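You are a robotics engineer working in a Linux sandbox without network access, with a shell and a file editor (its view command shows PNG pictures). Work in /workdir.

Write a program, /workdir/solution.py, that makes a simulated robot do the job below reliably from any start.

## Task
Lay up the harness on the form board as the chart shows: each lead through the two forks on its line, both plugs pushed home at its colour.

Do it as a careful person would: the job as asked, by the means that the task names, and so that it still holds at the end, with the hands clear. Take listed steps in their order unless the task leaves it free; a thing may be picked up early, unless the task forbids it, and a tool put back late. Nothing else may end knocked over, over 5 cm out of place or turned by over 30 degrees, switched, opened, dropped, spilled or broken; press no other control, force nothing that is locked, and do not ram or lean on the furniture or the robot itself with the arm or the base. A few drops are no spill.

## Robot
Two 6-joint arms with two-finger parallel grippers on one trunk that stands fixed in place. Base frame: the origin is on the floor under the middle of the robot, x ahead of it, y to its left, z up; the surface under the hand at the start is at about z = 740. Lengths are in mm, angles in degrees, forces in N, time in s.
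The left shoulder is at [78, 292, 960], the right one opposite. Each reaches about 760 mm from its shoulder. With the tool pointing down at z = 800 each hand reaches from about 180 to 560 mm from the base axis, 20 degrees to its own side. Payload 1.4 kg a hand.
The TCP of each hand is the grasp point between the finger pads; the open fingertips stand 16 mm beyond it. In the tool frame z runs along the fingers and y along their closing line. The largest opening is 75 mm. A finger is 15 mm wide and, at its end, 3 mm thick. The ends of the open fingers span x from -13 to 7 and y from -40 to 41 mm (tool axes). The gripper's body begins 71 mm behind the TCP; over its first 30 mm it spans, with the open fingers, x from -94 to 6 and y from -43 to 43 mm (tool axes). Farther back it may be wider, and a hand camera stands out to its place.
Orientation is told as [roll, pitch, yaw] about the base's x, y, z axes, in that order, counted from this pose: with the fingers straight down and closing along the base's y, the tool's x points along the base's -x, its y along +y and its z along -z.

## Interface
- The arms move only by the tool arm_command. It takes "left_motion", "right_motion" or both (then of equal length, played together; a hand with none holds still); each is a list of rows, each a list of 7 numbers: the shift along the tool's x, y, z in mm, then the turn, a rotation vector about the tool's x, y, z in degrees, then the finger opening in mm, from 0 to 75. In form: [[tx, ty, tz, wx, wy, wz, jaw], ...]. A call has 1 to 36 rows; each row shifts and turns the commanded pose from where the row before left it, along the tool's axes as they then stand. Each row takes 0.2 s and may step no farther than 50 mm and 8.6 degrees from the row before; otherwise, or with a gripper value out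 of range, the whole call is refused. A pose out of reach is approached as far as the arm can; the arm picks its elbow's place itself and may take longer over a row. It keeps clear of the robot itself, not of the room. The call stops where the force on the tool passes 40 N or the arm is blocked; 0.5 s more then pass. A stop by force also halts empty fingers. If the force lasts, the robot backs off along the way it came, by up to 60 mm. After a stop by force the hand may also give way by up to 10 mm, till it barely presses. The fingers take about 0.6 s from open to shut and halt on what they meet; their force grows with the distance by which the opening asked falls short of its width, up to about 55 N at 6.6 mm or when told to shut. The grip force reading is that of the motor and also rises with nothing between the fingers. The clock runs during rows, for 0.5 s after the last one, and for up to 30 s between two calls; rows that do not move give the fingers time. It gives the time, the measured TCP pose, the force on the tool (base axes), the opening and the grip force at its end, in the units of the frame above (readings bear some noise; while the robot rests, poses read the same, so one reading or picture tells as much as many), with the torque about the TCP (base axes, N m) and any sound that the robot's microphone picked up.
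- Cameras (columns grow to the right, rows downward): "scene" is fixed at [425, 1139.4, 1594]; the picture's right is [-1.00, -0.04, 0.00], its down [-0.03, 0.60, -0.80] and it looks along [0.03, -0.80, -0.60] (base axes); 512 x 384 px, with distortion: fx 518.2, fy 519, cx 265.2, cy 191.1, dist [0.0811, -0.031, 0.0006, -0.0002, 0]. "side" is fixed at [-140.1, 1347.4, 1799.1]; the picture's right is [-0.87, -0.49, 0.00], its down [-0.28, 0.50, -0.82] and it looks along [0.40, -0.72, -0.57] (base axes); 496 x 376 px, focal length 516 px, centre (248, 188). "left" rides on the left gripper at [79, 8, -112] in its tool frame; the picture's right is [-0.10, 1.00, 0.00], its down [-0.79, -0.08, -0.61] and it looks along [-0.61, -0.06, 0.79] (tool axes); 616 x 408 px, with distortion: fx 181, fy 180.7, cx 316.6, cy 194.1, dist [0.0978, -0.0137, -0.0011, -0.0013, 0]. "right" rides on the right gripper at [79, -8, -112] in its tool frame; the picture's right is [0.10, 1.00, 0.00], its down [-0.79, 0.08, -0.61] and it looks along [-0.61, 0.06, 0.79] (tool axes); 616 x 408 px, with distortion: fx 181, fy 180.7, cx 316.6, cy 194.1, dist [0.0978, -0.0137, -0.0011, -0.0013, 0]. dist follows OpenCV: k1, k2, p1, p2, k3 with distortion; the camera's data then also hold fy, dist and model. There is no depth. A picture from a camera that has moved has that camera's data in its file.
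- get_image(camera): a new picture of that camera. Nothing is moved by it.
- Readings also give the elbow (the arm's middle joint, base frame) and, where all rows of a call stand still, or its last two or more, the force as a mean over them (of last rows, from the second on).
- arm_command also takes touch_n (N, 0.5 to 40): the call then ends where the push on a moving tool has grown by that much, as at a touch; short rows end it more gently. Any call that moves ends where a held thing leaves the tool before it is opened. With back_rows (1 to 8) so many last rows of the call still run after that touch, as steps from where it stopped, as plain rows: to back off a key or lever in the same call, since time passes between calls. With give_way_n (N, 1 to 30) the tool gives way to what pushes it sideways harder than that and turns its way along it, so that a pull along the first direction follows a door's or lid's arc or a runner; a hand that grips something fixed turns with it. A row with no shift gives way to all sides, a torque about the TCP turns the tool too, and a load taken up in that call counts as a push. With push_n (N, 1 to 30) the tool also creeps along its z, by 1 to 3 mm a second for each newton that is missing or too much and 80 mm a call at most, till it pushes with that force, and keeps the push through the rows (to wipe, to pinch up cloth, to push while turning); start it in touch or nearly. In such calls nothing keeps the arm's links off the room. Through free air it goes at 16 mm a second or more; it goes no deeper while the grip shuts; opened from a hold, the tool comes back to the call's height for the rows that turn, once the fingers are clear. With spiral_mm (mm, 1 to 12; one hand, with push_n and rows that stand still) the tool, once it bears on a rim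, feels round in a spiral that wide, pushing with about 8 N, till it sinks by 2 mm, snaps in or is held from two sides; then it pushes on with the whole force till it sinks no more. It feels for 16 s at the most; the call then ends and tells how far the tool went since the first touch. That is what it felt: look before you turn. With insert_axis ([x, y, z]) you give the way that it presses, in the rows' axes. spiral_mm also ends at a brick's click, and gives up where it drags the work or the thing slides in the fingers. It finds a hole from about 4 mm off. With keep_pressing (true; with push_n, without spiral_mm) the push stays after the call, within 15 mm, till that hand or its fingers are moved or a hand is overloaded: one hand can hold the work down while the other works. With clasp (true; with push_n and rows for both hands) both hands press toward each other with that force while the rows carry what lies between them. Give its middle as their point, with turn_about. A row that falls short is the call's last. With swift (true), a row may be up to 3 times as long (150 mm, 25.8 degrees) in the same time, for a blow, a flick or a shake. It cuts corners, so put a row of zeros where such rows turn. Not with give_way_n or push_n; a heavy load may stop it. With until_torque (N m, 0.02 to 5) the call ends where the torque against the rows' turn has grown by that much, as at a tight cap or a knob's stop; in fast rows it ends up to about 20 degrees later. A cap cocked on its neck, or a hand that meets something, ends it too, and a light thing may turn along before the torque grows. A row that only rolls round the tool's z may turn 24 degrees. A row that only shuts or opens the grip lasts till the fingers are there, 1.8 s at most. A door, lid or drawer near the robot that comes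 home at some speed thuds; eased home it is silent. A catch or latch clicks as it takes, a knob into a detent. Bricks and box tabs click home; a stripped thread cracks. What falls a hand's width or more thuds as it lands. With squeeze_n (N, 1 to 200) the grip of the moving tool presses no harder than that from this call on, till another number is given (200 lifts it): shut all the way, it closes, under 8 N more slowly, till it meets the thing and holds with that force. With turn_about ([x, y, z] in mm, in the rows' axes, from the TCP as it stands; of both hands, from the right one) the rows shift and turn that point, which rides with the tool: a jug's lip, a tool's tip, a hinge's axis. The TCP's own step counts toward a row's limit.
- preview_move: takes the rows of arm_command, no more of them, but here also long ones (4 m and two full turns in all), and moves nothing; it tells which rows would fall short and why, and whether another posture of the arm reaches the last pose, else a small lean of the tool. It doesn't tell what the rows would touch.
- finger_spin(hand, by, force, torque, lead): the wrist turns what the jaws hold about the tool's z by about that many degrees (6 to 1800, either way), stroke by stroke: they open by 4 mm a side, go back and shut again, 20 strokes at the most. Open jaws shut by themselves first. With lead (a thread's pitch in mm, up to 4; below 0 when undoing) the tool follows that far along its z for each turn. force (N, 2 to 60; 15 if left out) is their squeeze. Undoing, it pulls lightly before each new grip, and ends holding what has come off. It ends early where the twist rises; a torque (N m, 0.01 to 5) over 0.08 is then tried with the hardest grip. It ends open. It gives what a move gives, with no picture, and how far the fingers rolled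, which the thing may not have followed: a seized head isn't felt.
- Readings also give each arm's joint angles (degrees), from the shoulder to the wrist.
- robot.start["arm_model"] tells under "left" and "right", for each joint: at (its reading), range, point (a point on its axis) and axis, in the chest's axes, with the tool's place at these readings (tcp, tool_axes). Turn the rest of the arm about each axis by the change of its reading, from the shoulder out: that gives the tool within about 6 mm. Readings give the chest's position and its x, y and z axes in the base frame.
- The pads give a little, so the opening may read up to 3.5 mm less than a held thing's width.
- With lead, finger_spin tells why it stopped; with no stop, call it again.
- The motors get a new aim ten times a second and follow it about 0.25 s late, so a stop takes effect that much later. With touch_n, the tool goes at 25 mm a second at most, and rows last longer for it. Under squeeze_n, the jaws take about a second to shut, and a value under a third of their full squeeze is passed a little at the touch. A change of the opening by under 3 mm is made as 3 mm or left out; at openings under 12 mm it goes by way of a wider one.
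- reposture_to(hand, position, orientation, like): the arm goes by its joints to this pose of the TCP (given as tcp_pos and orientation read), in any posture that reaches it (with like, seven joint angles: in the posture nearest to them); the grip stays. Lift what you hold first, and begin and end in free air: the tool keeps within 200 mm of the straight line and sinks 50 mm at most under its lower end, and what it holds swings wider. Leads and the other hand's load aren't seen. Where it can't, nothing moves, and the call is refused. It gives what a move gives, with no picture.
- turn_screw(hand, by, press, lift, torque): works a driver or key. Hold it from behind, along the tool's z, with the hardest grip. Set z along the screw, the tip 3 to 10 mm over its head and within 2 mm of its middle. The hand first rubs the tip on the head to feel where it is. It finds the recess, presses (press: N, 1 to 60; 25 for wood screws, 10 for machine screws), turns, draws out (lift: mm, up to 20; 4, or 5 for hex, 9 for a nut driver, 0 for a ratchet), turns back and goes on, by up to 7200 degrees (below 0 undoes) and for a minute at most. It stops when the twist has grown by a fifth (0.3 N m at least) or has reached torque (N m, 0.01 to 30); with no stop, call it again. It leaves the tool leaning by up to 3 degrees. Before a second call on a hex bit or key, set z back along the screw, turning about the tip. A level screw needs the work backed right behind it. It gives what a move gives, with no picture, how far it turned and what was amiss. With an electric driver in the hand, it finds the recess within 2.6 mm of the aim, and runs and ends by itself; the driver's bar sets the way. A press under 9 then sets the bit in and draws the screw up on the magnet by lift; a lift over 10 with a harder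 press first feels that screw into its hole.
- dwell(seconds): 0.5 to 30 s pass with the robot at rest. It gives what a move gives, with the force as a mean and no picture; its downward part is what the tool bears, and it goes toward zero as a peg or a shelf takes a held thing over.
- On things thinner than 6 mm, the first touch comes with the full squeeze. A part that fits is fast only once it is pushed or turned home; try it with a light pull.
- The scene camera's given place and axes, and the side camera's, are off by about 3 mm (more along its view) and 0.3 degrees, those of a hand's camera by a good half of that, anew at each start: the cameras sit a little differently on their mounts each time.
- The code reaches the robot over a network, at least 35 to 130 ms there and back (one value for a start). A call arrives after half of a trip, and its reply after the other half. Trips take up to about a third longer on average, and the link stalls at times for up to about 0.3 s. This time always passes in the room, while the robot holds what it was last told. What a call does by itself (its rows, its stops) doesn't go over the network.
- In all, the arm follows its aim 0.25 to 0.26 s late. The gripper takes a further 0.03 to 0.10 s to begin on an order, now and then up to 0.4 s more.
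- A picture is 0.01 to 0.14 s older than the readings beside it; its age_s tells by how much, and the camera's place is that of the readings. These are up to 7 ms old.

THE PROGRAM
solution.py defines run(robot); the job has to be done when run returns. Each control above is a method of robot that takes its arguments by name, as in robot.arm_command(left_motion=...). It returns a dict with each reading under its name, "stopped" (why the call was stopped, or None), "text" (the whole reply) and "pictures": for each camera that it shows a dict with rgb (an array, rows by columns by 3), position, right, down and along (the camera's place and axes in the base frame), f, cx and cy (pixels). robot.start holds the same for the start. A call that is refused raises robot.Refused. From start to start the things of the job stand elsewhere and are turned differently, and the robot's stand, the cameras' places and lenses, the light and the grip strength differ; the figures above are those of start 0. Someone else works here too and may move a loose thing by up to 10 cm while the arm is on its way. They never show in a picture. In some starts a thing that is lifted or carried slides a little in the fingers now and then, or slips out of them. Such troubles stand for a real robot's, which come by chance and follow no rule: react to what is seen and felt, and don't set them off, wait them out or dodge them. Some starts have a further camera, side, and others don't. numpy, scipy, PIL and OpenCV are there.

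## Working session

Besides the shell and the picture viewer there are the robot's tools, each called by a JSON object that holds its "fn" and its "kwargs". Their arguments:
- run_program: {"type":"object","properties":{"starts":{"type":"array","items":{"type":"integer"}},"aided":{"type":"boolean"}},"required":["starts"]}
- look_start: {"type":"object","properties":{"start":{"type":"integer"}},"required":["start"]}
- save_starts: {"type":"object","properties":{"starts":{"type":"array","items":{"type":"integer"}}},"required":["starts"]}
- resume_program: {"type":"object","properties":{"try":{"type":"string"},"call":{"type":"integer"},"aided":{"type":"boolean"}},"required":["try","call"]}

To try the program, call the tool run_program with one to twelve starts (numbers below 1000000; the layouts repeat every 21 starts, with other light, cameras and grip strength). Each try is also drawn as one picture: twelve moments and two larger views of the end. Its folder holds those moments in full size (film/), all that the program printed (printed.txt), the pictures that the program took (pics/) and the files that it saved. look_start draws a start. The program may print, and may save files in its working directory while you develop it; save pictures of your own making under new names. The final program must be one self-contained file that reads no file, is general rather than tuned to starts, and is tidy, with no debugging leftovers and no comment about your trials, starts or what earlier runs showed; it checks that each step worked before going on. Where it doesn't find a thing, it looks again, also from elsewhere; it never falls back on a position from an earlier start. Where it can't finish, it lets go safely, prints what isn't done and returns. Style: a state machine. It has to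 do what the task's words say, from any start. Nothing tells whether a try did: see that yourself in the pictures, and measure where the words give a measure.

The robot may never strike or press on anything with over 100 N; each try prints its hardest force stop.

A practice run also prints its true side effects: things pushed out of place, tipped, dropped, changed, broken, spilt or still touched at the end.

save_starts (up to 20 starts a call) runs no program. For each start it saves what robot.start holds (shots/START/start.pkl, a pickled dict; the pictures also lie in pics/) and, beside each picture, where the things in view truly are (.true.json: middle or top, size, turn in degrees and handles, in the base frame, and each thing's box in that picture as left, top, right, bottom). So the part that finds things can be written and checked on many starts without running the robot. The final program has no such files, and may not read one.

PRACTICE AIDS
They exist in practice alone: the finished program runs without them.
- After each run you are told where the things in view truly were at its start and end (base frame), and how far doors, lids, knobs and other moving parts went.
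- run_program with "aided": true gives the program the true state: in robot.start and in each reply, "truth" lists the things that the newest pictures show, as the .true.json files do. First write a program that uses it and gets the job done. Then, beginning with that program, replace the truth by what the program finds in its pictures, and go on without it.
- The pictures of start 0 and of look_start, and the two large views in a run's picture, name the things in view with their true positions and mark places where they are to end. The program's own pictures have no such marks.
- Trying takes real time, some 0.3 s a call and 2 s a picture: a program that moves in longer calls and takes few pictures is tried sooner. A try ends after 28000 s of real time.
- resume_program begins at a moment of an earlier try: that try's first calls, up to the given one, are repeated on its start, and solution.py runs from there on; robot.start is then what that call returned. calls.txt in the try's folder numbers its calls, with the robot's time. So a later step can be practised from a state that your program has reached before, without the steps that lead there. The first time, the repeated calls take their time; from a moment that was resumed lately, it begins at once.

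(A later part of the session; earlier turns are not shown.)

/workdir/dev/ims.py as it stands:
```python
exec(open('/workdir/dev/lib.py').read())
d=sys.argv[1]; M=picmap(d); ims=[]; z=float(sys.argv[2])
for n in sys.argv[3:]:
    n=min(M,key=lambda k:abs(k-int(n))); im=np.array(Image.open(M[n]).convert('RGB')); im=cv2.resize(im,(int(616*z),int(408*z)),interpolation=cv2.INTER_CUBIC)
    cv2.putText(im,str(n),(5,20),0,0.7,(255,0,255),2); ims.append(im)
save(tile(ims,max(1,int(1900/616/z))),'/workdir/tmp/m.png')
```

{"fn": "run_program", "kwargs": {"starts": [21,22,23,24,26,29,30,31,33,39,40], "aided": true}}

```text
start 21: the program ran to its end; ended at 635 s after 453 calls; force stops 0; side effects: none; picture: runs/044_start21/film.png
truly, at the start (base frame, mm): red lead middle [383.0, 181.0, 743.0]; red plug middle [416.0, 424.0, 747.0], turned -8.0 degrees; red plug middle [350.0, -61.0, 747.0], turned 172.0 degrees; blue lead middle [689.0, -54.0, 743.0]; blue plug middle [744.0, 248.0, 747.0], turned -9.0 degrees; blue plug middle [648.0, -358.0, 747.0], turned 170.0 degrees; yellow lead middle [694.0, 65.0, 743.0]; yellow plug middle [697.0, 355.0, 747.0], turned -10.0 degrees; yellow plug middle [715.0, -224.0, 747.0], turned 167.0 degrees; green lead middle [379.0, -75.0, 743.0]; green plug middle [396.0, 160.0, 747.0], turned -4.0 degrees; green plug middle [361.0, -309.0, 747.0], turned 176.0 degrees
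truly, at the end (base frame, mm): red lead middle [562.0, 89.0, 762.0]; red plug middle [552.0, 307.0, 772.0], turned 0.0 degrees; red plug middle [608.0, -107.0, 773.0], turned -180.0 degrees; blue lead middle [540.0, 54.0, 762.0]; blue plug middle [464.0, 308.0, 772.0], turned 0.0 degrees; blue plug middle [558.0, -218.0, 773.0], turned -180.0 degrees; yellow lead middle [512.0, 70.0, 764.0]; yellow plug middle [596.0, 308.0, 772.0], turned 0.0 degrees; yellow plug middle [504.0, -197.0, 773.0], turned -180.0 degrees; green lead middle [503.0, 90.0, 761.0]; green plug middle [508.0, 308.0, 772.0], turned 1.0 degrees; green plug middle [452.0, -88.0, 772.0], turned -180.0 degrees
 rA -1 rB -1 gA 0 gB -0 bA 0 bB -0 yA 0 yB -1
calls 453 time 634 states 62
real 1510

start 22: the program ran to its end; ended at 685 s after 495 calls; force stops 0; side effects: none; picture: runs/044_start22/film.png
truly, at the start (base frame, mm): red lead middle [360.0, 209.0, 743.0]; red plug middle [366.0, 454.0, 747.0], turned -1.0 degrees; red plug middle [354.0, -36.0, 747.0], turned 179.0 degrees; blue lead middle [660.0, -74.0, 743.0]; blue plug middle [661.0, 233.0, 747.0], turned 0.0 degrees; blue plug middle [658.0, -381.0, 747.0], turned 180.0 degrees; yellow lead middle [749.0, 187.0, 743.0]; yellow plug middle [784.0, 482.0, 747.0], turned -7.0 degrees; yellow plug middle [713.0, -108.0, 747.0], turned 173.0 degrees; green lead middle [393.0, -187.0, 743.0]; green plug middle [384.0, 48.0, 747.0], turned 2.0 degrees; green plug middle [402.0, -422.0, 747.0], turned -178.0 degrees
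truly, at the end (base frame, mm): red lead middle [543.0, 95.0, 759.0]; red plug middle [552.0, 308.0, 772.0], turned 0.0 degrees; red plug middle [608.0, -107.0, 771.0], turned -179.0 degrees; blue lead middle [538.0, 53.0, 762.0]; blue plug middle [464.0, 308.0, 772.0], turned 0.0 degrees; blue plug middle [557.0, -217.0, 773.0], turned -178.0 degrees; yellow lead middle [510.0, 69.0, 762.0]; yellow plug middle [596.0, 308.0, 772.0], turned 1.0 degrees; yellow plug middle [504.0, -198.0, 772.0], turned -180.0 degrees; green lead middle [502.0, 91.0, 761.0]; green plug middle [508.0, 308.0, 772.0], turned 0.0 degrees; green plug middle [452.0, -88.0, 772.0], turned -180.0 degrees
 rA 0 rB -1 gA 0 gB -0 bA 0 bB -1 yA 0 yB -0
calls 495 time 685 states 64
real 1571

start 23: the program ran to its end; ended at 583 s after 432 calls; force stops 0; side effects: none; picture: runs/044_start23/film.png
truly, at the start (base frame, mm): red lead middle [374.0, 177.0, 743.0]; red plug middle [395.0, 421.0, 747.0], turned -5.0 degrees; red plug middle [353.0, -67.0, 747.0], turned 175.0 degrees; blue lead middle [719.0, -2.0, 743.0]; blue plug middle [671.0, 300.0, 747.0], turned 9.0 degrees; blue plug middle [749.0, -307.0, 747.0], turned -172.0 degrees; yellow lead middle [700.0, 225.0, 743.0]; yellow plug middle [688.0, 521.0, 747.0], turned 1.0 degrees; yellow plug middle [699.0, -71.0, 747.0], turned -179.0 degrees; green lead middle [401.0, -130.0, 743.0]; green plug middle [398.0, 106.0, 747.0], turned 1.0 degrees; green plug middle [404.0, -365.0, 747.0], turned -179.0 degrees
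truly, at the end (base frame, mm): red lead middle [543.0, 96.0, 760.0]; red plug middle [552.0, 308.0, 772.0], turned 1.0 degrees; red plug middle [608.0, -107.0, 773.0], turned -179.0 degrees; blue lead middle [538.0, 52.0, 762.0]; blue plug middle [464.0, 308.0, 772.0], turned 0.0 degrees; blue plug middle [558.0, -218.0, 772.0], turned 180.0 degrees; yellow lead middle [512.0, 70.0, 764.0]; yellow plug middle [596.0, 307.0, 773.0], turned 0.0 degrees; yellow plug middle [504.0, -198.0, 772.0], turned 180.0 degrees; green lead middle [503.0, 90.0, 761.0]; green plug middle [508.0, 308.0, 772.0], turned 0.0 degrees; green plug middle [452.0, -88.0, 772.0], turned 179.0 degrees
 rA 0 rB -1 gA 0 gB -0 bA 0 bB -0 yA -1 yB -0
calls 432 time 583 states 61
real 1368

start 24: the program ran to its end; ended at 596 s after 431 calls; force stops 0; side effects: none; picture: runs/044_start24/film.png
truly, at the start (base frame, mm): red lead middle [370.0, 97.0, 743.0]; red plug middle [380.0, 342.0, 747.0], turned -2.0 degrees; red plug middle [360.0, -148.0, 747.0], turned 178.0 degrees; blue lead middle [733.0, -159.0, 743.0]; blue plug middle [768.0, 145.0, 747.0], turned -6.0 degrees; blue plug middle [688.0, -460.0, 747.0], turned 177.0 degrees; yellow lead middle [690.0, 5.0, 743.0]; yellow plug middle [666.0, 299.0, 747.0], turned 7.0 degrees; yellow plug middle [765.0, -273.0, 748.0], turned -146.0 degrees; green lead middle [389.0, -286.0, 743.0]; green plug middle [385.0, -50.0, 747.0], turned 1.0 degrees; green plug middle [392.0, -521.0, 747.0], turned -179.0 degrees
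truly, at the end (base frame, mm): red lead middle [543.0, -54.0, 760.0]; red plug middle [552.0, 157.0, 772.0], turned 1.0 degrees; red plug middle [608.0, -258.0, 773.0], turned -179.0 degrees; blue lead middle [543.0, -94.0, 763.0]; blue plug middle [464.0, 158.0, 772.0], turned 1.0 degrees; blue plug middle [558.0, -368.0, 773.0], turned -180.0 degrees; yellow lead middle [503.0, -99.0, 768.0]; yellow plug middle [596.0, 157.0, 773.0], turned -1.0 degrees; yellow plug middle [504.0, -348.0, 772.0], turned 179.0 degrees; green lead middle [503.0, -60.0, 764.0]; green plug middle [508.0, 158.0, 772.0], turned 1.0 degrees; green plug middle [452.0, -238.0, 772.0], turned -180.0 degrees
 rA -1 rB -0 gA 0 gB -0 bA 0 bB -0 yA -1 yB -0
calls 431 time 596 states 60
real 1347

start 26: the program ran to its end; ended at 657 s after 463 calls; force stops 1, the hardest at 40 N; side effects: none; picture: runs/044_start26/film.png
truly, at the start (base frame, mm): red lead middle [374.0, 105.0, 743.0]; red plug middle [384.0, 350.0, 747.0], turned -2.0 degrees; red plug middle [364.0, -140.0, 747.0], turned 178.0 degrees; blue lead middle [718.0, -138.0, 743.0]; blue plug middle [738.0, 168.0, 747.0], turned 0.0 degrees; blue plug middle [699.0, -444.0, 747.0], turned 176.0 degrees; yellow lead middle [737.0, 90.0, 744.0]; yellow plug middle [721.0, 381.0, 747.0], turned -4.0 degrees; yellow plug middle [740.0, -194.0, 747.0], turned 156.0 degrees; green lead middle [373.0, -282.0, 743.0]; green plug middle [390.0, -47.0, 747.0], turned -4.0 degrees; green plug middle [356.0, -516.0, 747.0], turned 176.0 degrees
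truly, at the end (base frame, mm): red lead middle [544.0, -54.0, 760.0]; red plug middle [553.0, 157.0, 772.0], turned 2.0 degrees; red plug middle [608.0, -258.0, 773.0], turned -180.0 degrees; blue lead middle [548.0, -90.0, 764.0]; blue plug middle [464.0, 158.0, 772.0], turned 1.0 degrees; blue plug middle [558.0, -368.0, 773.0], turned -179.0 degrees; yellow lead middle [502.0, -100.0, 763.0]; yellow plug middle [595.0, 157.0, 772.0], turned -2.0 degrees; yellow plug middle [504.0, -348.0, 772.0], turned 180.0 degrees; green lead middle [507.0, -50.0, 762.0]; green plug middle [508.0, 158.0, 772.0], turned 0.0 degrees; green plug middle [452.0, -238.0, 772.0], turned -179.0 degrees
 rA -1 rB -0 gA 0 gB -0 bA 0 bB -0 yA -1 yB -0
calls 463 time 657 states 65
real 1422

start 29: the program ran to its end; ended at 626 s after 439 calls; force stops 0; side effects: none; picture: runs/044_start29/film.png
truly, at the start (base frame, mm): red lead middle [362.0, 79.0, 743.0]; red plug middle [354.0, 324.0, 747.0], turned 2.0 degrees; red plug middle [370.0, -166.0, 747.0], turned -178.0 degrees; blue lead middle [659.0, -195.0, 743.0]; blue plug middle [668.0, 112.0, 747.0], turned -2.0 degrees; blue plug middle [650.0, -502.0, 747.0], turned 178.0 degrees; yellow lead middle [744.0, 15.0, 743.0]; yellow plug middle [793.0, 308.0, 747.0], turned -9.0 degrees; yellow plug middle [696.0, -278.0, 747.0], turned 171.0 degrees; green lead middle [391.0, -138.0, 743.0]; green plug middle [389.0, 98.0, 747.0], turned 1.0 degrees; green plug middle [394.0, -373.0, 747.0], turned -179.0 degrees
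truly, at the end (base frame, mm): red lead middle [543.0, 45.0, 760.0]; red plug middle [552.0, 258.0, 772.0], turned -1.0 degrees; red plug middle [608.0, -158.0, 773.0], turned -180.0 degrees; blue lead middle [548.0, 10.0, 762.0]; blue plug middle [464.0, 258.0, 772.0], turned 0.0 degrees; blue plug middle [558.0, -268.0, 771.0], turned 180.0 degrees; yellow lead middle [513.0, -12.0, 764.0]; yellow plug middle [596.0, 258.0, 772.0], turned -1.0 degrees; yellow plug middle [504.0, -248.0, 773.0], turned -180.0 degrees; green lead middle [508.0, 51.0, 762.0]; green plug middle [508.0, 258.0, 772.0], turned 0.0 degrees; green plug middle [452.0, -138.0, 772.0], turned -180.0 degrees
 rA 0 rB -0 gA 0 gB -0 bA 0 bB -0 yA 0 yB -0
calls 439 time 626 states 62
real 1486

start 30: the program ran to its end; ended at 593 s after 423 calls; force stops 0; side effects: none; picture: runs/044_start30/film.png
truly, at the start (base frame, mm): red lead middle [365.0, 224.0, 743.0]; red plug middle [378.0, 469.0, 747.0], turned -3.0 degrees; red plug middle [352.0, -20.0, 747.0], turned 177.0 degrees; blue lead middle [649.0, -125.0, 743.0]; blue plug middle [667.0, 182.0, 747.0], turned -3.0 degrees; blue plug middle [632.0, -432.0, 747.0], turned 177.0 degrees; yellow lead middle [707.0, 115.0, 743.0]; yellow plug middle [698.0, 412.0, 747.0], turned 2.0 degrees; yellow plug middle [716.0, -182.0, 747.0], turned -178.0 degrees; green lead middle [373.0, -90.0, 743.0]; green plug middle [390.0, 145.0, 747.0], turned -4.0 degrees; green plug middle [357.0, -325.0, 747.0], turned 176.0 degrees
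truly, at the end (base frame, mm): red lead middle [544.0, 45.0, 760.0]; red plug middle [552.0, 258.0, 772.0], turned 0.0 degrees; red plug middle [608.0, -158.0, 772.0], turned -180.0 degrees; blue lead middle [535.0, 0.0, 762.0]; blue plug middle [464.0, 258.0, 772.0], turned 0.0 degrees; blue plug middle [558.0, -268.0, 773.0], turned -180.0 degrees; yellow lead middle [511.0, 20.0, 764.0]; yellow plug middle [595.0, 257.0, 773.0], turned -2.0 degrees; yellow plug middle [504.0, -248.0, 772.0], turned -180.0 degrees; green lead middle [504.0, 40.0, 761.0]; green plug middle [508.0, 258.0, 772.0], turned 0.0 degrees; green plug middle [452.0, -138.0, 772.0], turned -180.0 degrees
 rA 0 rB -0 gA 0 gB -0 bA 0 bB -0 yA -1 yB -0
calls 423 time 592 states 61
real 1336

start 31: the program ran to its end; ended at 575 s after 434 calls; force stops 0; side effects: none; picture: runs/044_start31/film.png
truly, at the start (base frame, mm): red lead middle [363.0, 188.0, 743.0]; red plug middle [352.0, 432.0, 747.0], turned 2.0 degrees; red plug middle [373.0, -57.0, 747.0], turned -178.0 degrees; blue lead middle [725.0, -45.0, 743.0]; blue plug middle [721.0, 263.0, 747.0], turned 1.0 degrees; blue plug middle [729.0, -352.0, 747.0], turned -179.0 degrees; yellow lead middle [698.0, 155.0, 743.0]; yellow plug middle [708.0, 452.0, 747.0], turned -2.0 degrees; yellow plug middle [689.0, -142.0, 747.0], turned 178.0 degrees; green lead middle [404.0, -172.0, 743.0]; green plug middle [386.0, 62.0, 747.0], turned 4.0 degrees; green plug middle [422.0, -407.0, 747.0], turned -176.0 degrees
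truly, at the end (base frame, mm): red lead middle [544.0, 45.0, 760.0]; red plug middle [552.0, 258.0, 772.0], turned 1.0 degrees; red plug middle [608.0, -158.0, 773.0], turned 180.0 degrees; blue lead middle [547.0, 9.0, 765.0]; blue plug middle [464.0, 258.0, 772.0], turned 0.0 degrees; blue plug middle [558.0, -268.0, 773.0], turned 180.0 degrees; yellow lead middle [513.0, 20.0, 764.0]; yellow plug middle [596.0, 257.0, 772.0], turned 1.0 degrees; yellow plug middle [505.0, -248.0, 772.0], turned 178.0 degrees; green lead middle [509.0, 51.0, 762.0]; green plug middle [508.0, 258.0, 772.0], turned 0.0 degrees; green plug middle [452.0, -138.0, 772.0], turned -180.0 degrees
 rA 0 rB -0 gA 0 gB -0 bA 0 bB -0 yA -1 yB -0
calls 434 time 575 states 59
real 1363

start 33: the program ran to its end; ended at 600 s after 445 calls; force stops 0; side effects: none; picture: runs/044_start33/film.png
truly, at the start (base frame, mm): red lead middle [368.0, 247.0, 743.0]; red plug middle [381.0, 492.0, 747.0], turned -3.0 degrees; red plug middle [355.0, 2.0, 747.0], turned 177.0 degrees; blue lead middle [653.0, -138.0, 743.0]; blue plug middle [676.0, 169.0, 747.0], turned -4.0 degrees; blue plug middle [631.0, -444.0, 747.0], turned 176.0 degrees; yellow lead middle [722.0, 164.0, 743.0]; yellow plug middle [699.0, 460.0, 747.0], turned 5.0 degrees; yellow plug middle [746.0, -132.0, 747.0], turned -175.0 degrees; green lead middle [375.0, -149.0, 743.0]; green plug middle [391.0, 86.0, 747.0], turned -4.0 degrees; green plug middle [359.0, -384.0, 747.0], turned 176.0 degrees
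truly, at the end (base frame, mm): red lead middle [544.0, 45.0, 760.0]; red plug middle [552.0, 258.0, 772.0], turned 0.0 degrees; red plug middle [608.0, -158.0, 772.0], turned -180.0 degrees; blue lead middle [548.0, 9.0, 761.0]; blue plug middle [464.0, 258.0, 772.0], turned 0.0 degrees; blue plug middle [558.0, -268.0, 771.0], turned 179.0 degrees; yellow lead middle [511.0, 20.0, 766.0]; yellow plug middle [596.0, 258.0, 772.0], turned 0.0 degrees; yellow plug middle [504.0, -248.0, 772.0], turned 180.0 degrees; green lead middle [509.0, 51.0, 762.0]; green plug middle [508.0, 258.0, 772.0], turned 0.0 degrees
 rA 0 rB -0 gA 0 gB -396 bA 0 bB -0 yA 0 yB -0
calls 445 time 600 states 65
real 1365

start 39: the program ran to its end; ended at 595 s after 439 calls; force stops 0; side effects: none; picture: runs/044_start39/film.png
truly, at the start (base frame, mm): red lead middle [363.0, -11.0, 743.0]; red plug middle [378.0, 234.0, 747.0], turned -3.0 degrees; red plug middle [349.0, -255.0, 747.0], turned 177.0 degrees; blue lead middle [650.0, -308.0, 743.0]; blue plug middle [651.0, -1.0, 747.0], turned 4.0 degrees; blue plug middle [630.0, -614.0, 747.0], turned 175.0 degrees; yellow lead middle [670.0, 109.0, 743.0]; yellow plug middle [633.0, 404.0, 747.0], turned 7.0 degrees; yellow plug middle [705.0, -186.0, 747.0], turned -173.0 degrees; green lead middle [407.0, -278.0, 743.0]; green plug middle [388.0, -43.0, 747.0], turned 5.0 degrees; green plug middle [427.0, -512.0, 747.0], turned -175.0 degrees
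truly, at the end (base frame, mm): red lead middle [544.0, -55.0, 760.0]; red plug middle [552.0, 157.0, 772.0], turned 1.0 degrees; red plug middle [608.0, -258.0, 773.0], turned 180.0 degrees; blue lead middle [654.0, -320.0, 743.0]; blue plug middle [653.0, -13.0, 747.0], turned 1.0 degrees; blue plug middle [672.0, -626.0, 747.0], turned -168.0 degrees; yellow lead middle [509.0, -89.0, 766.0]; yellow plug middle [596.0, 157.0, 772.0], turned 0.0 degrees; yellow plug middle [504.0, -348.0, 772.0], turned -180.0 degrees; green lead middle [508.0, -49.0, 762.0]; green plug middle [508.0, 158.0, 772.0], turned 0.0 degrees; green plug middle [451.0, -238.0, 772.0], turned -179.0 degrees
Not done: the blue lead.
 rA -1 rB -0 gA 0 gB -396 bA -171 bB 258 yA -1 yB -0
calls 439 time 594 states 69
real 1210

start 40: the program ran to its end; ended at 616 s after 476 calls; force stops 0; side effects: none; picture: runs/044_start40/film.png
truly, at the start (base frame, mm): red lead middle [359.0, 238.0, 743.0]; red plug middle [361.0, 483.0, 747.0], turned -1.0 degrees; red plug middle [356.0, -7.0, 747.0], turned 179.0 degrees; blue lead middle [681.0, -125.0, 743.0]; blue plug middle [649.0, 181.0, 747.0], turned 7.0 degrees; blue plug middle [705.0, -431.0, 747.0], turned -176.0 degrees; yellow lead middle [682.0, 47.0, 744.0]; yellow plug middle [669.0, 344.0, 747.0], turned 2.0 degrees; yellow plug middle [686.0, -249.0, 750.0], turned -179.0 degrees; green lead middle [388.0, -148.0, 743.0]; green plug middle [384.0, 88.0, 747.0], turned 1.0 degrees; green plug middle [392.0, -383.0, 747.0], turned -179.0 degrees
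truly, at the end (base frame, mm): red lead middle [544.0, 45.0, 760.0]; red plug middle [552.0, 258.0, 772.0], turned 0.0 degrees; red plug middle [608.0, -158.0, 773.0], turned -180.0 degrees; blue lead middle [539.0, 3.0, 764.0]; blue plug middle [464.0, 258.0, 772.0], turned 0.0 degrees; blue plug middle [558.0, -268.0, 773.0], turned -180.0 degrees; yellow lead middle [512.0, 20.0, 762.0]; yellow plug middle [596.0, 257.0, 772.0], turned 1.0 degrees; yellow plug middle [504.0, -248.0, 772.0], turned 180.0 degrees; green lead middle [503.0, 40.0, 761.0]; green plug middle [508.0, 258.0, 772.0], turned 0.0 degrees; green plug middle [452.0, -138.0, 772.0], turned -180.0 degrees
 rA 0 rB -0 gA 0 gB -0 bA 0 bB -0 yA -1 yB -0
calls 476 time 616 states 66
real 1490
```

```bash
cd /workdir; grep -n "" runs/044_start39/trace.txt | grep -v " ~ " | awk '/STATE next_lead/{c++} c>=3' | grep -v "nose\|sweep\|work\|push" | cut -c1-210 | head -90
```

```text
(no output)
```

```bash
cd /workdir; grep "seated" runs/044_start33/trace.txt | cut -c1-150; for s in runs/044_*; do echo $s $(grep -c "STATE  hoist" $s/trace.txt) hoists $(grep -c "STATE  take_stock" $s/trace.txt) stock $(grep -c "STATE  set_down" $s/trace.txt) setdown $(grep -c " shut " $s/trace.txt) shuts; done
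```

```text
113 seated rA (192, 201) 1.00  err [ 0.4  0.2 -0. ] y1 p-1 -0.3
116 seated rB (159, 175) 0.88  err [ 0.   0.3 -1.1] y-0 p2 0.7
192 seated gA (186, 196) 1.00  err [-0.   0.3  0. ] y0 p-0 -0.4
194 seated gB (131, 154) 1.00  err [-0.4 -0.7 -0. ] y-0 p0 -0.5
302 seated bA (187, 207) 1.00  err [ 0.2  0.4 -0. ] y-0 p0 -0.5
305 seated bB (150, 163) 0.92  err [ 0.3 -0.2  1. ] y1 p-2 0.1
414 seated yA (184, 206) 0.96  err [ 0.  -0.  -0.1] y0 p0 -0.1
416 seated yB (136, 160) 1.00  err [ 0.1 -0.9 -0. ] y1 p0 -0.6
428 seated rA (181, 203) 1.00  err [ 0.2  0.2 -0. ] y1 p-1 -0.3
430 seated rB (138, 169) 0.88  err [ 0.1  0.4 -0.2] y-1 p2 0.7
432 seated gA (179, 202) 1.00  err [-0.1  0.3  0. ] y1 p-0 -0.4
434 seated gB (129, 154) 1.00  err [-0.3 -0.7 -0. ] y0 p0 -0.5
436 seated bA (180, 203) 1.00  err [ 0.1  0.5 -0. ] y0 p0 -0.7
438 seated bB (140, 165) 0.92  err [ 0.2 -0.1  1. ] y2 p-2 0.2
440 seated yA (182, 205) 0.96  err [ 0.1 -0.3 -0.1] y1 p0 0.3
442 seated yB (131, 162) 0.95  err [ 0.2 -0.8 -0. ] y-0 p0 -0.6
runs/044_start21 0 hoists 0 stock 2 setdown 11 shuts
runs/044_start22 1 hoists 0 stock 1 setdown 12 shuts
runs/044_start23 0 hoists 0 stock 2 setdown 12 shuts
runs/044_start24 0 hoists 0 stock 2 setdown 12 shuts
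runs/044_start26 1 hoists 0 stock 1 setdown 13 shuts
runs/044_start29 1 hoists 0 stock 1 setdown 11 shuts
runs/044_start30 0 hoists 0 stock 2 setdown 11 shuts
runs/044_start31 0 hoists 0 stock 2 setdown 12 shuts
runs/044_start33 0 hoists 0 stock 3 setdown 12 shuts
runs/044_start39 0 hoists 0 stock 2 setdown 12 shuts
runs/044_start40 0 hoists 1 stock 2 setdown 13 shuts
```

```bash
cd /workdir; grep -v " ~ " runs/044_start39/trace.txt | awk '/STATE/{b=($4=="blue")} b' | cut -c1-210 | head -70; grep -v " ~ " runs/044_start40/trace.txt | grep -B14 -A12 take_stock | cut -c1-200
```

```text
222 STATE  locate blue
232 found bA [646.7   3.2 747.5] 0.0
232 found bB [ 621.3 -596.8  747.5] 170.0
232 STATE  pick blue
232 plan bB True -20/0
234 moving  [-2.1 -0.  -2.1]
235 sight bB (98, 123) 0.93  err [0.1 1.8 0.9] y0 p0 0.6
   # 236 stopped in row 7 (right hand): the arm was blocked; the commanded pose is now the measured one [] None
237 STATE  pick blue
237 plan bB True -20/10
240 sight bB (39, 54) 0.95  err [-8.5  7.6 -5.8] y-1 p1 1.8
242 low bB [-1.2 -0.   5.6]
246 shut bB (13, 13) 0.93 boot [14.1  0.4 11.1] [-21.7  -3.6   2.6] w 2.8 err [-3.7 -1.  -0.3] y-2 p4 [-3.4  3.4  5.5]
248 STATE  pick blue
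248 plan bB True -20/0
250 sight bB (56, 69) 0.93  err [-2.9  2.5  1.8] y-1 p2 0.8
253 low bB [-0.7 -0.7 -4.8]
257 shut bB (48, 55) 0.88 boot [ 13.3 -14.2  11.4] [-19.5   4.2   2.8] w 0.0 err [-1.4  1.2  4. ] y-1 p4 [-6.3  4.2  4.6]
259 STATE  pick blue
259 plan bB True -20/10
261 moving  [-0.  -0.8  1.3]
262 sight bB (14, 14) 0.88  err [-0.   3.   0.7] y-0 p0 1.8
264 low bB [-0.9 -1.2 -2.5]
   # 267 stopped in row 3 (right hand): the arm was blocked (hand on something outside); the commanded pose is now the measured one [] None
269 shut bB (0, 6) 0.93 boot [ 9.   0.  10.7] [-19.5  -5.3  -0.8] w 5.0 err [ -7.4   2.1 -23.6] y-3 p1 [ 3.6 -1.6 -1.2]
271 STATE  pick blue
271 plan bB False -30/10
271 plan bA False False
274 STATE  pick blue
274 plan bB False 25/0
277 sight bB (149, 201) 0.28  err [-2.7  1.   0.3] y-1 p-0 0.3
277 STATE  locate blue
281 found bB [646.7  -6.8 747.5] 0.0
281 STATE  pick blue
281 plan bA False False
281 plan bB False False
281 STATE  give_up_lead blue
284 STATE  next_lead blue
393 STATE  locate blue
403 found bA [649.2  -1.8 747.5] 0.0
403 found bB [ 641.3 -610.3  747.5] 0.0
403 STATE  pick blue
403 plan bB False 30/-20
406 sight bB (0, 0) 0.93  err [ 13.7 -21.5   5.2] y-0 p2 2.8
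406 STATE  pick blue
406 plan bB False -30/10
409 sight bB (0, 8) 0.35  err [ 4.4 -3.5  4.1] y-166 p0 2.0
409 STATE  locate blue
413 found bB [ 649.3 -624.8  747.5] 0.0
413 STATE  pick blue
413 plan bB False 35/-20
416 sight bB (0, 0) 0.80  err [ 1.4 -6.5 12.1] y-180 p-1 2.9
419 low bB [ 3.1 -2.5  7.6]
423 shut bB (0, 0) 0.00 boot [ 5.9 -3.4 17.4] [35.4 19.8 -7.3] w 0.0 err [-11.6  -0.9   1. ] y165 p0 [-1.4  1.8  0.8]
425 STATE  pick blue
425 plan bB False 40/-10
427 sight bB (0, 0) 0.95  err [  0.6 -14.4   6.5] y0 p1 2.9
427 STATE  pick blue
427 plan bA False False
427 plan bB False False
430 STATE  pick blue
430 plan bA False False
430 plan bB False False
430 STATE  give_up_lead blue
432 STATE  next_lead blue
186 found yB [ 679.  -243.3  747.5] 180.0
186 STATE  pick yellow
186 plan yB False -25/-10
188 sight yB (132, 148) 0.84  err [ 0.5  0.5 -1.5] y1 p1 0.3
190 sight yB (92, 100) 0.77  err [ 1.   0.6 -1.4] y1 p0 0.5
193 low yB [ 0.  -0.2  1.1]
197 shut yB (71, 80) 1.00 boot [ 3.3  0.3 10.2] [-11.2   9.2   0.2] w 6.4 err [ 1.2  1.5 -2.4] y1 p-2 [-1.9  0.4  1.2]
197 plan yA False 25/-20
199 sight yA (176, 196) 1.00  err [0.4 0.8 0.7] y-1 p-1 0.2
201 sight yA (125, 138) 0.98  err [0.9 0.7 0.4] y-1 p-1 0.2
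203 low yA [-0.3 -0.3  1. ]
207 shut yA (83, 91) 0.95 boot [ 5.7 -0.6 11.5] [24.  17.7  1.4] w 6.0 err [0.4 0.4 0.6] y-1 p-1 [-2.1 -1.3  2.1]
207 STATE  lift yellow
   # 208 stopped in row 9 (left hand): the held thing left the tool; the commanded pose is now the measured one [] None
209 STATE  take_stock yellow
210 hold yA (204, 236) 0.00 boot [ 5.7 -0.6 11.5] [24.  17.7  1.4] w 0.0 err [ -2.9  28.3 122.4] y-7 p-1
211 hold yB (156, 176) 0.88 boot [ 3.1  0.6 10.2] [-10.9   8.5  -0.1] w 6.2 err [ 0.9  2.4 -2.4] y2 p-2
213 STATE  locate yellow
216 found yA [674.7 313.2 747.5] -0.0
216 STATE  pick yellow
216 plan yA False 25/0
219 sight yA (201, 231) 0.98  err [0.7 1.1 1.3] y-0 p-1 0.3
221 sight yA (160, 182) 0.98  err [0.7 1.2 1.5] y0 p-0 0.2
222 low yA [-2.4 -0.3 -1.9]
226 shut yA (102, 121) 0.98 boot [ 3.3 -0.5 11.6] [23.   2.6 -1. ] w 6.8 err [0.1 1.4 0.7] y-0 p1 [-3.1 -0.3  1.3]
226 STATE  lift yellow
229 hold yA (239, 266) 0.98 boot [ 3.3 -0.4 11.6] [23.7  2.4 -0.9] w 6.8 err [0.3 0.9 0.2] y1 p1
```

```bash
cd /workdir; python3 dev/ims.py 044_start39 1.0 230 235 240 246 250 257 262 269 277
```

```text
(no output)
```

View /workdir/tmp/m.png

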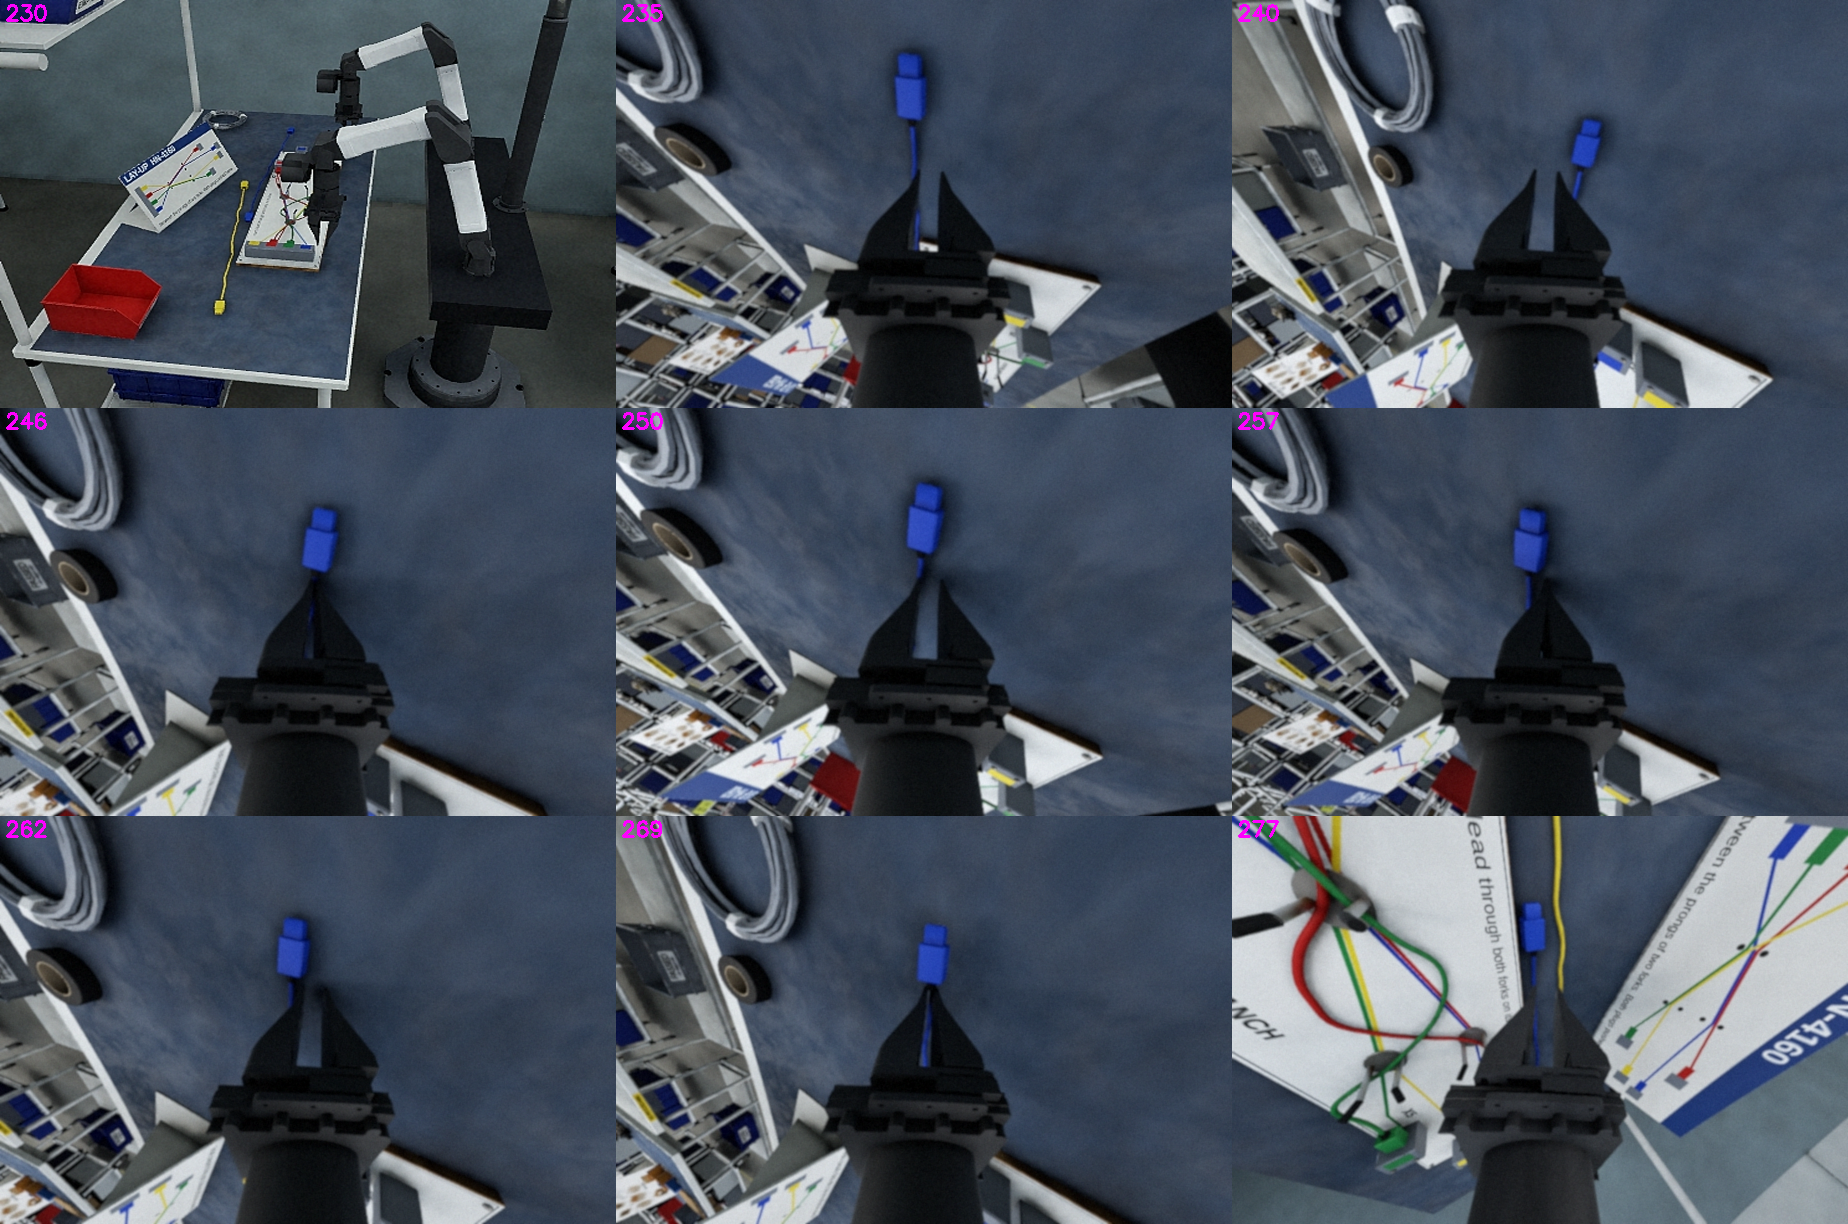

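View /workdir/runs/044_start39/film.png

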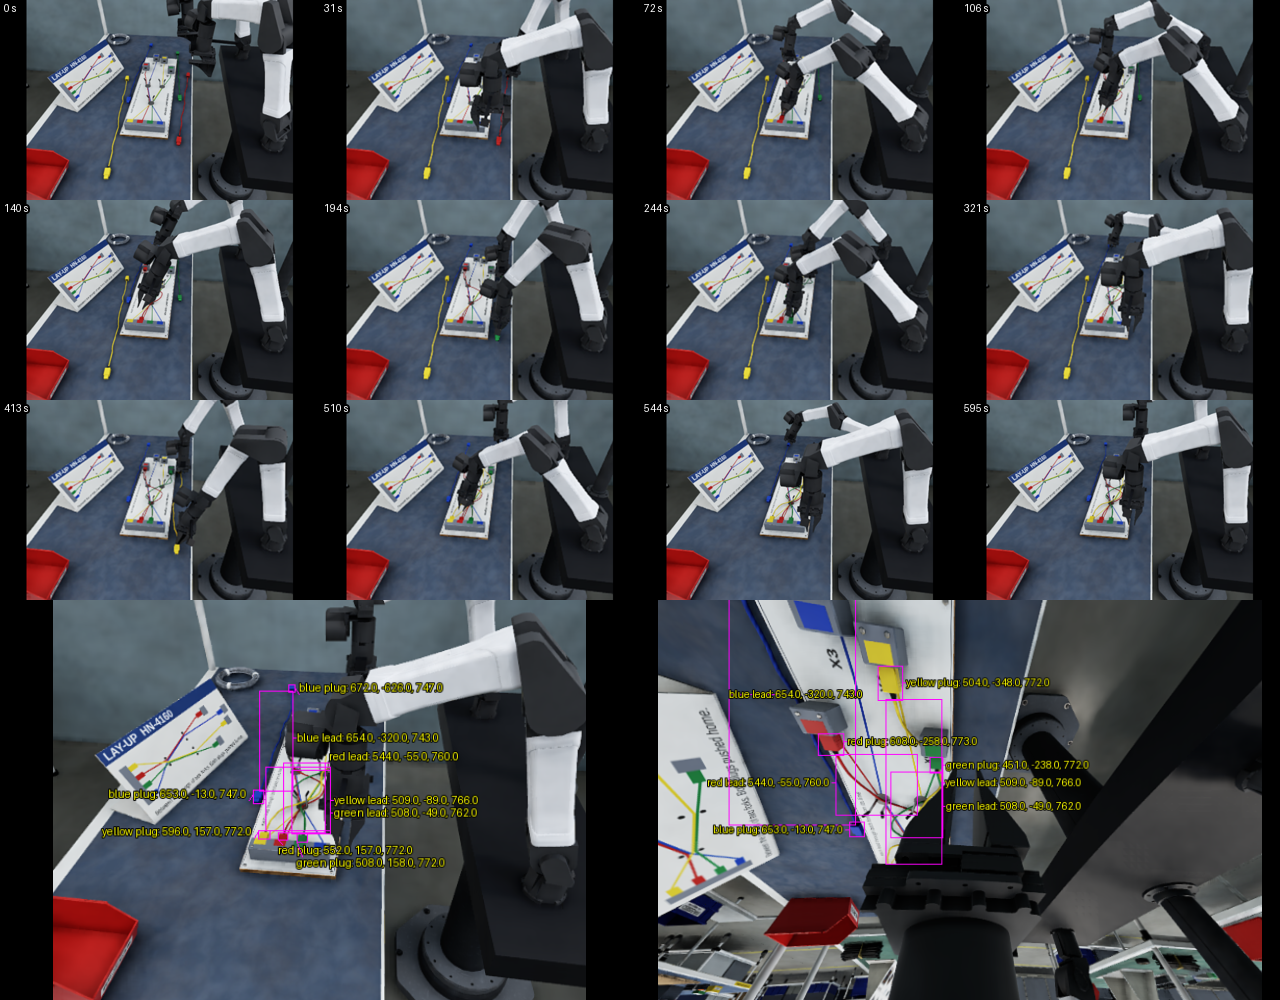

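```bash
cd /workdir; cat > dev/calls.py <<'E'
import pickle,sys,numpy as np
np.set_printoptions(precision=1,suppress=True,linewidth=200)
L=pickle.load(open(f'/workdir/runs/{sys.argv[1]}/log.pkl','rb')); side=sys.argv[2]
for n in range(int(sys.argv[3]),int(sys.argv[4])+1):
    name,kw,r=L[n-1]
    m=kw.get(side+'_motion')
    print(n,name,len(m) if m else kw.get('camera',''),'t',r['time'],'p',np.array(r[side+'_tcp_pos']),'o',np.array(r[side+'_orientation']),'q',np.delete(r[side+'_joint angles'],2),'F',np.array(r[side+'_contact_force']),'w',r[side+'_gripper_width'],(r['stopped'] or '')[:60])
    if len(sys.argv)>5 and m and str(n) in sys.argv[5:]: print(np.array(m))
E
python3 dev/calls.py 044_start39 right 232 270 236; grep -n " ~ " runs/044_start39/trace.txt | awk -F'[: ]' '$2>=230 && $2<=270' | cut -c1-100
```

```text
232:233 ~ right sag [-0.1 -0.4 -0.5  0.3  0.1  0. ]
238:239 ~ right sag [ 0.  -0.2  0.3 -0.2  0.1  0. ]
240:241 ~ right sag [ 0.1 -0.3  0.3  0.1 -0.1 -0. ]
241:242 ~ right sag [ 0.1  0.3  0.3 -0.3 -0.4 -0. ]
246:249 ~ right sag [-0.1  0.3 -0.1 -0.1 -0.4 -0. ]
248:251 ~ right sag [-0.1  0.9 -1.3  0.6 -0.1  0.1]
249:252 ~ right sag [-0.1  0.5 -0.9  0.5 -0.2 -0.1]
250:253 ~ right sag [-0.1  0.1 -0.   0.  -0.2 -0.1]
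255:260 ~ right sag [ 0.  -0.9  0.2  0.1 -0.1 -0.1]
258:263 ~ right sag [ 0.1 -0.2 -0.8  0.4  0.   0. ]
259:264 ~ right sag [ 0.1  0.  -1.1  0.7  0.   0. ]Traceback (most recent call last):
  File "/workdir/dev/calls.py", line 7, in <module>
    print(n,name,len(m) if m else kw.get('camera',''),'t',r['time'],'p',np.array(r[side+'_tcp_pos']),'o',np.array(r[side+'_orientation']),'q',np.delete(r[side+'_joint angles'],2),'F',np.array(r[side+'_contact_force']),'w',r[side+'_gripper_width'],(r['stopped'] or '')[:60])
                                                          ~^^^^^^^^
KeyError: 'time'
```

```bash
cd /workdir; sed -i "s/^    m=kw.get(side+'_motion')/    if 'time' not in r: continue\n    m=kw.get(side+'_motion')/" dev/calls.py; python3 dev/calls.py 044_start39 right 232 270 236
```

```text
233 arm_command 13 t 291.5 p [ 619.9 -587.1  835.4] o [-27.2   0.9  84.7] q [ -25.6   64.4   44.9   44.7   81.6 -108.5] F [-1.8  1.7 -0.3] w 16.6 
236 arm_command 7 t 294.4 p [ 630.8 -606.8  807.5] o [-28.1   1.6  89.9] q [ -27.7   72.8   35.3   46.    78.7 -115.4] F [ 0.5 -1.2 -0.6] w 16.6 stopped in row 7 (right hand): the arm was blocked; the comm
[[ -0.1  -3.1 -12.5  -0.    0.    0.1  17. ]
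 [ -0.3 -10.5 -19.6   0.3  -0.1   0.   17. ]
 [  4.4  -4.4  -1.2  -0.6  -0.9  -1.1  17. ]
 [  8.3   7.8  20.3  -0.7  -1.4  -2.4  17. ]
 [ 11.5 -10.5  13.4   3.8   1.3  -2.1  17. ]
 [  0.9   2.3   9.4   1.3   0.6  -0.3  17. ]
 [ -0.6   4.5   7.3  -0.   -0.    0.   17. ]]
237 arm_command 4 t 295.7 p [ 633.3 -607.8  813.5] o [-28.9   2.   89.9] q [ -27.7   72.4   35.1   45.7   78.7 -115.4] F [-1.6  2.1  0.5] w 16.6 
238 reposture_to  t 296.7 p [ 633.4 -607.7  812.4] o [-28.7   2.   89.9] q [ -27.6   72.8   34.4   46.1   78.7 -115.4] F [1.7 0.3 1.2] w 16.6 
239 arm_command 5 t 298.3 p [ 638.5 -607.8  814.1] o [-30.4  10.8  85.1] q [ -24.8   67.9   47.1   32.9   88.8 -112.5] F [ 3.  -1.   0.5] w 16.6 
241 arm_command 7 t 300.5 p [ 623.5 -596.6  784.8] o [-27.8  12.3  84.2] q [ -23.5   66.7   55.8   27.3   92.2 -111.3] F [ 2.1 -1.   0.3] w 16.7 
242 arm_command 4 t 301.8 p [ 622.9 -596.5  781.5] o [-27.7  12.4  84.1] q [ -23.5   67.    56.1   26.8   92.3 -111.3] F [-2.7  1.5  4.4] w 16.7 
243 arm_command 6 t 303.6 p [ 622.6 -600.2  781.3] o [-27.9  12.3  84.8] q [ -24.    67.1   56.    26.7   91.6 -112.3] F [-2.8  2.8  7.7] w 13.0 
244 arm_command 10 t 306.1 p [ 630.3 -602.9  781.2] o [-29.1  12.2  84.9] q [ -24.1   68.7   53.4   26.7   91.  -112.5] F [-3.9  3.8  4.9] w 12.8 
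245 arm_command 4 t 307.7 p [ 631.4 -604.3  779.5] o [-29.   12.4  85. ] q [ -24.2   69.3   52.3   27.1   91.  -112.7] F [-3.4  3.4  5.5] w 2.8 
247 arm_command 4 t 309.5 p [ 636.9 -605.7  783.1] o [-30.6  12.8  84.8] q [ -24.1   69.4   52.4   25.4   90.9 -112.7] F [-2.2  3.2  4.8] w 15.8 
248 arm_command 7 t 311.5 p [ 633.1 -594.6  819.8] o [-30.6  11.   85.2] q [ -23.7   63.6   54.8   29.3   89.5 -111.8] F [ 1.1  0.4 -0.7] w 15.8 
249 arm_command 5 t 313.2 p [ 621.9 -595.3  787.8] o [-27.9   2.9  91.7] q [ -27.    67.8   49.9   36.2   79.3 -117. ] F [-2.6  1.1  0.3] w 15.8 
251 arm_command 5 t 315.1 p [ 631.5 -607.2  798.3] o [-28.7   2.4  90.4] q [ -27.7   72.2   38.9   42.2   78.8 -116. ] F [-3.8  1.2  0.3] w 15.8 
252 arm_command 2 t 316.0 p [ 631.8 -611.1  795.1] o [-28.3   2.6  89.5] q [ -27.8   74.1   35.8   43.6   79.6 -115.4] F [-2.7  1.3  0.3] w 15.8 
253 arm_command 4 t 317.4 p [ 631.6 -611.8  783.6] o [-28.1   2.6  89.7] q [ -27.8   75.3   35.9   42.5   79.5 -115.7] F [ 2.  -1.   5.1] w 15.8 
254 arm_command 6 t 319.1 p [ 631.9 -617.9  783.6] o [-29.3   2.7  89.9] q [ -28.6   75.1   36.8   40.8   78.7 -116.4] F [-0.6  0.9  6. ] w 13.0 
255 arm_command 6 t 320.9 p [ 637.5 -621.7  787.6] o [-30.2   3.8  90.5] q [ -28.6   76.    34.9   40.7   78.8 -117.2] F [-9.9  6.6  8.3] w 12.6 
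256 arm_command 4 t 322.5 p [ 633.7 -619.4  780.5] o [-29.1   3.1  90.5] q [ -28.6   76.7   34.3   41.8   78.8 -117.2] F [-6.3  4.2  4.6] w 0.0 
258 arm_command 4 t 324.4 p [ 638.1 -618.7  783.6] o [-30.5   3.6  91. ] q [ -28.5   75.5   36.8   39.1   78.3 -117.5] F [-14.8  10.4   7.1] w 15.6 
259 arm_command 7 t 326.4 p [ 640.4 -617.9  847.7] o [-33.3   3.7  90.7] q [ -28.6   68.6   37.3   42.8   77.2 -116.8] F [ 1.6 -0.3  0.2] w 16.0 
260 arm_command 5 t 328.1 p [ 627.6 -607.9  784.6] o [-26.9  11.1  88.8] q [ -25.4   69.7   49.1   32.4   88.4 -116.4] F [ 2.6 -0.8  1.1] w 15.8 
263 arm_command 5 t 330.0 p [ 645.1 -607.4  803.2] o [-28.2  11.9  88.2] q [ -24.5   72.7   39.5   37.4   89.2 -115.5] F [-3.5  1.5  0.8] w 16.0 
264 arm_command 5 t 331.6 p [ 647.5 -606.8  786.3] o [-28.2  12.   87.9] q [ -24.2   75.1   38.6   35.8   89.5 -115.1] F [-1.2 -1.3  0.6] w 16.0 
265 arm_command 6 t 333.4 p [ 650.2 -617.5  786. ] o [-29.9  12.9  87.9] q [ -25.2   75.8   38.3   33.6   89.  -116.2] F [ 2.  -0.7  1.9] w 13.0 
266 arm_command 7 t 335.3 p [ 658.  -621.6  801.6] o [-31.7  13.9  87.8] q [ -25.2   75.8   36.    33.8   89.  -116.7] F [-16.1   8.3   8.2] w 12.7 
267 arm_command 4 t 336.5 p [ 651.  -617.1  780.3] o [-29.6  13.9  88.4] q [ -24.9   76.4   38.7   32.5   89.8 -116.9] F [ 3.7 -1.8 -0.4] w 5.0 stopped in row 3 (right hand): the arm was blocked (hand on 
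268 arm_command 4 t 337.9 p [ 648.1 -616.   777.3] o [-28.6  13.5  88.6] q [ -24.9   76.5   38.5   33.6   89.8 -116.9] F [ 3.6 -1.6 -1.2] w 5.0 
270 arm_command 4 t 339.6 p [ 651.1 -617.2  787.9] o [-30.1  14.2  88.3] q [ -24.9   74.9   40.3   31.9   89.8 -117. ] F [ 1.7 -0.8 -0.6] w 16.1 
```

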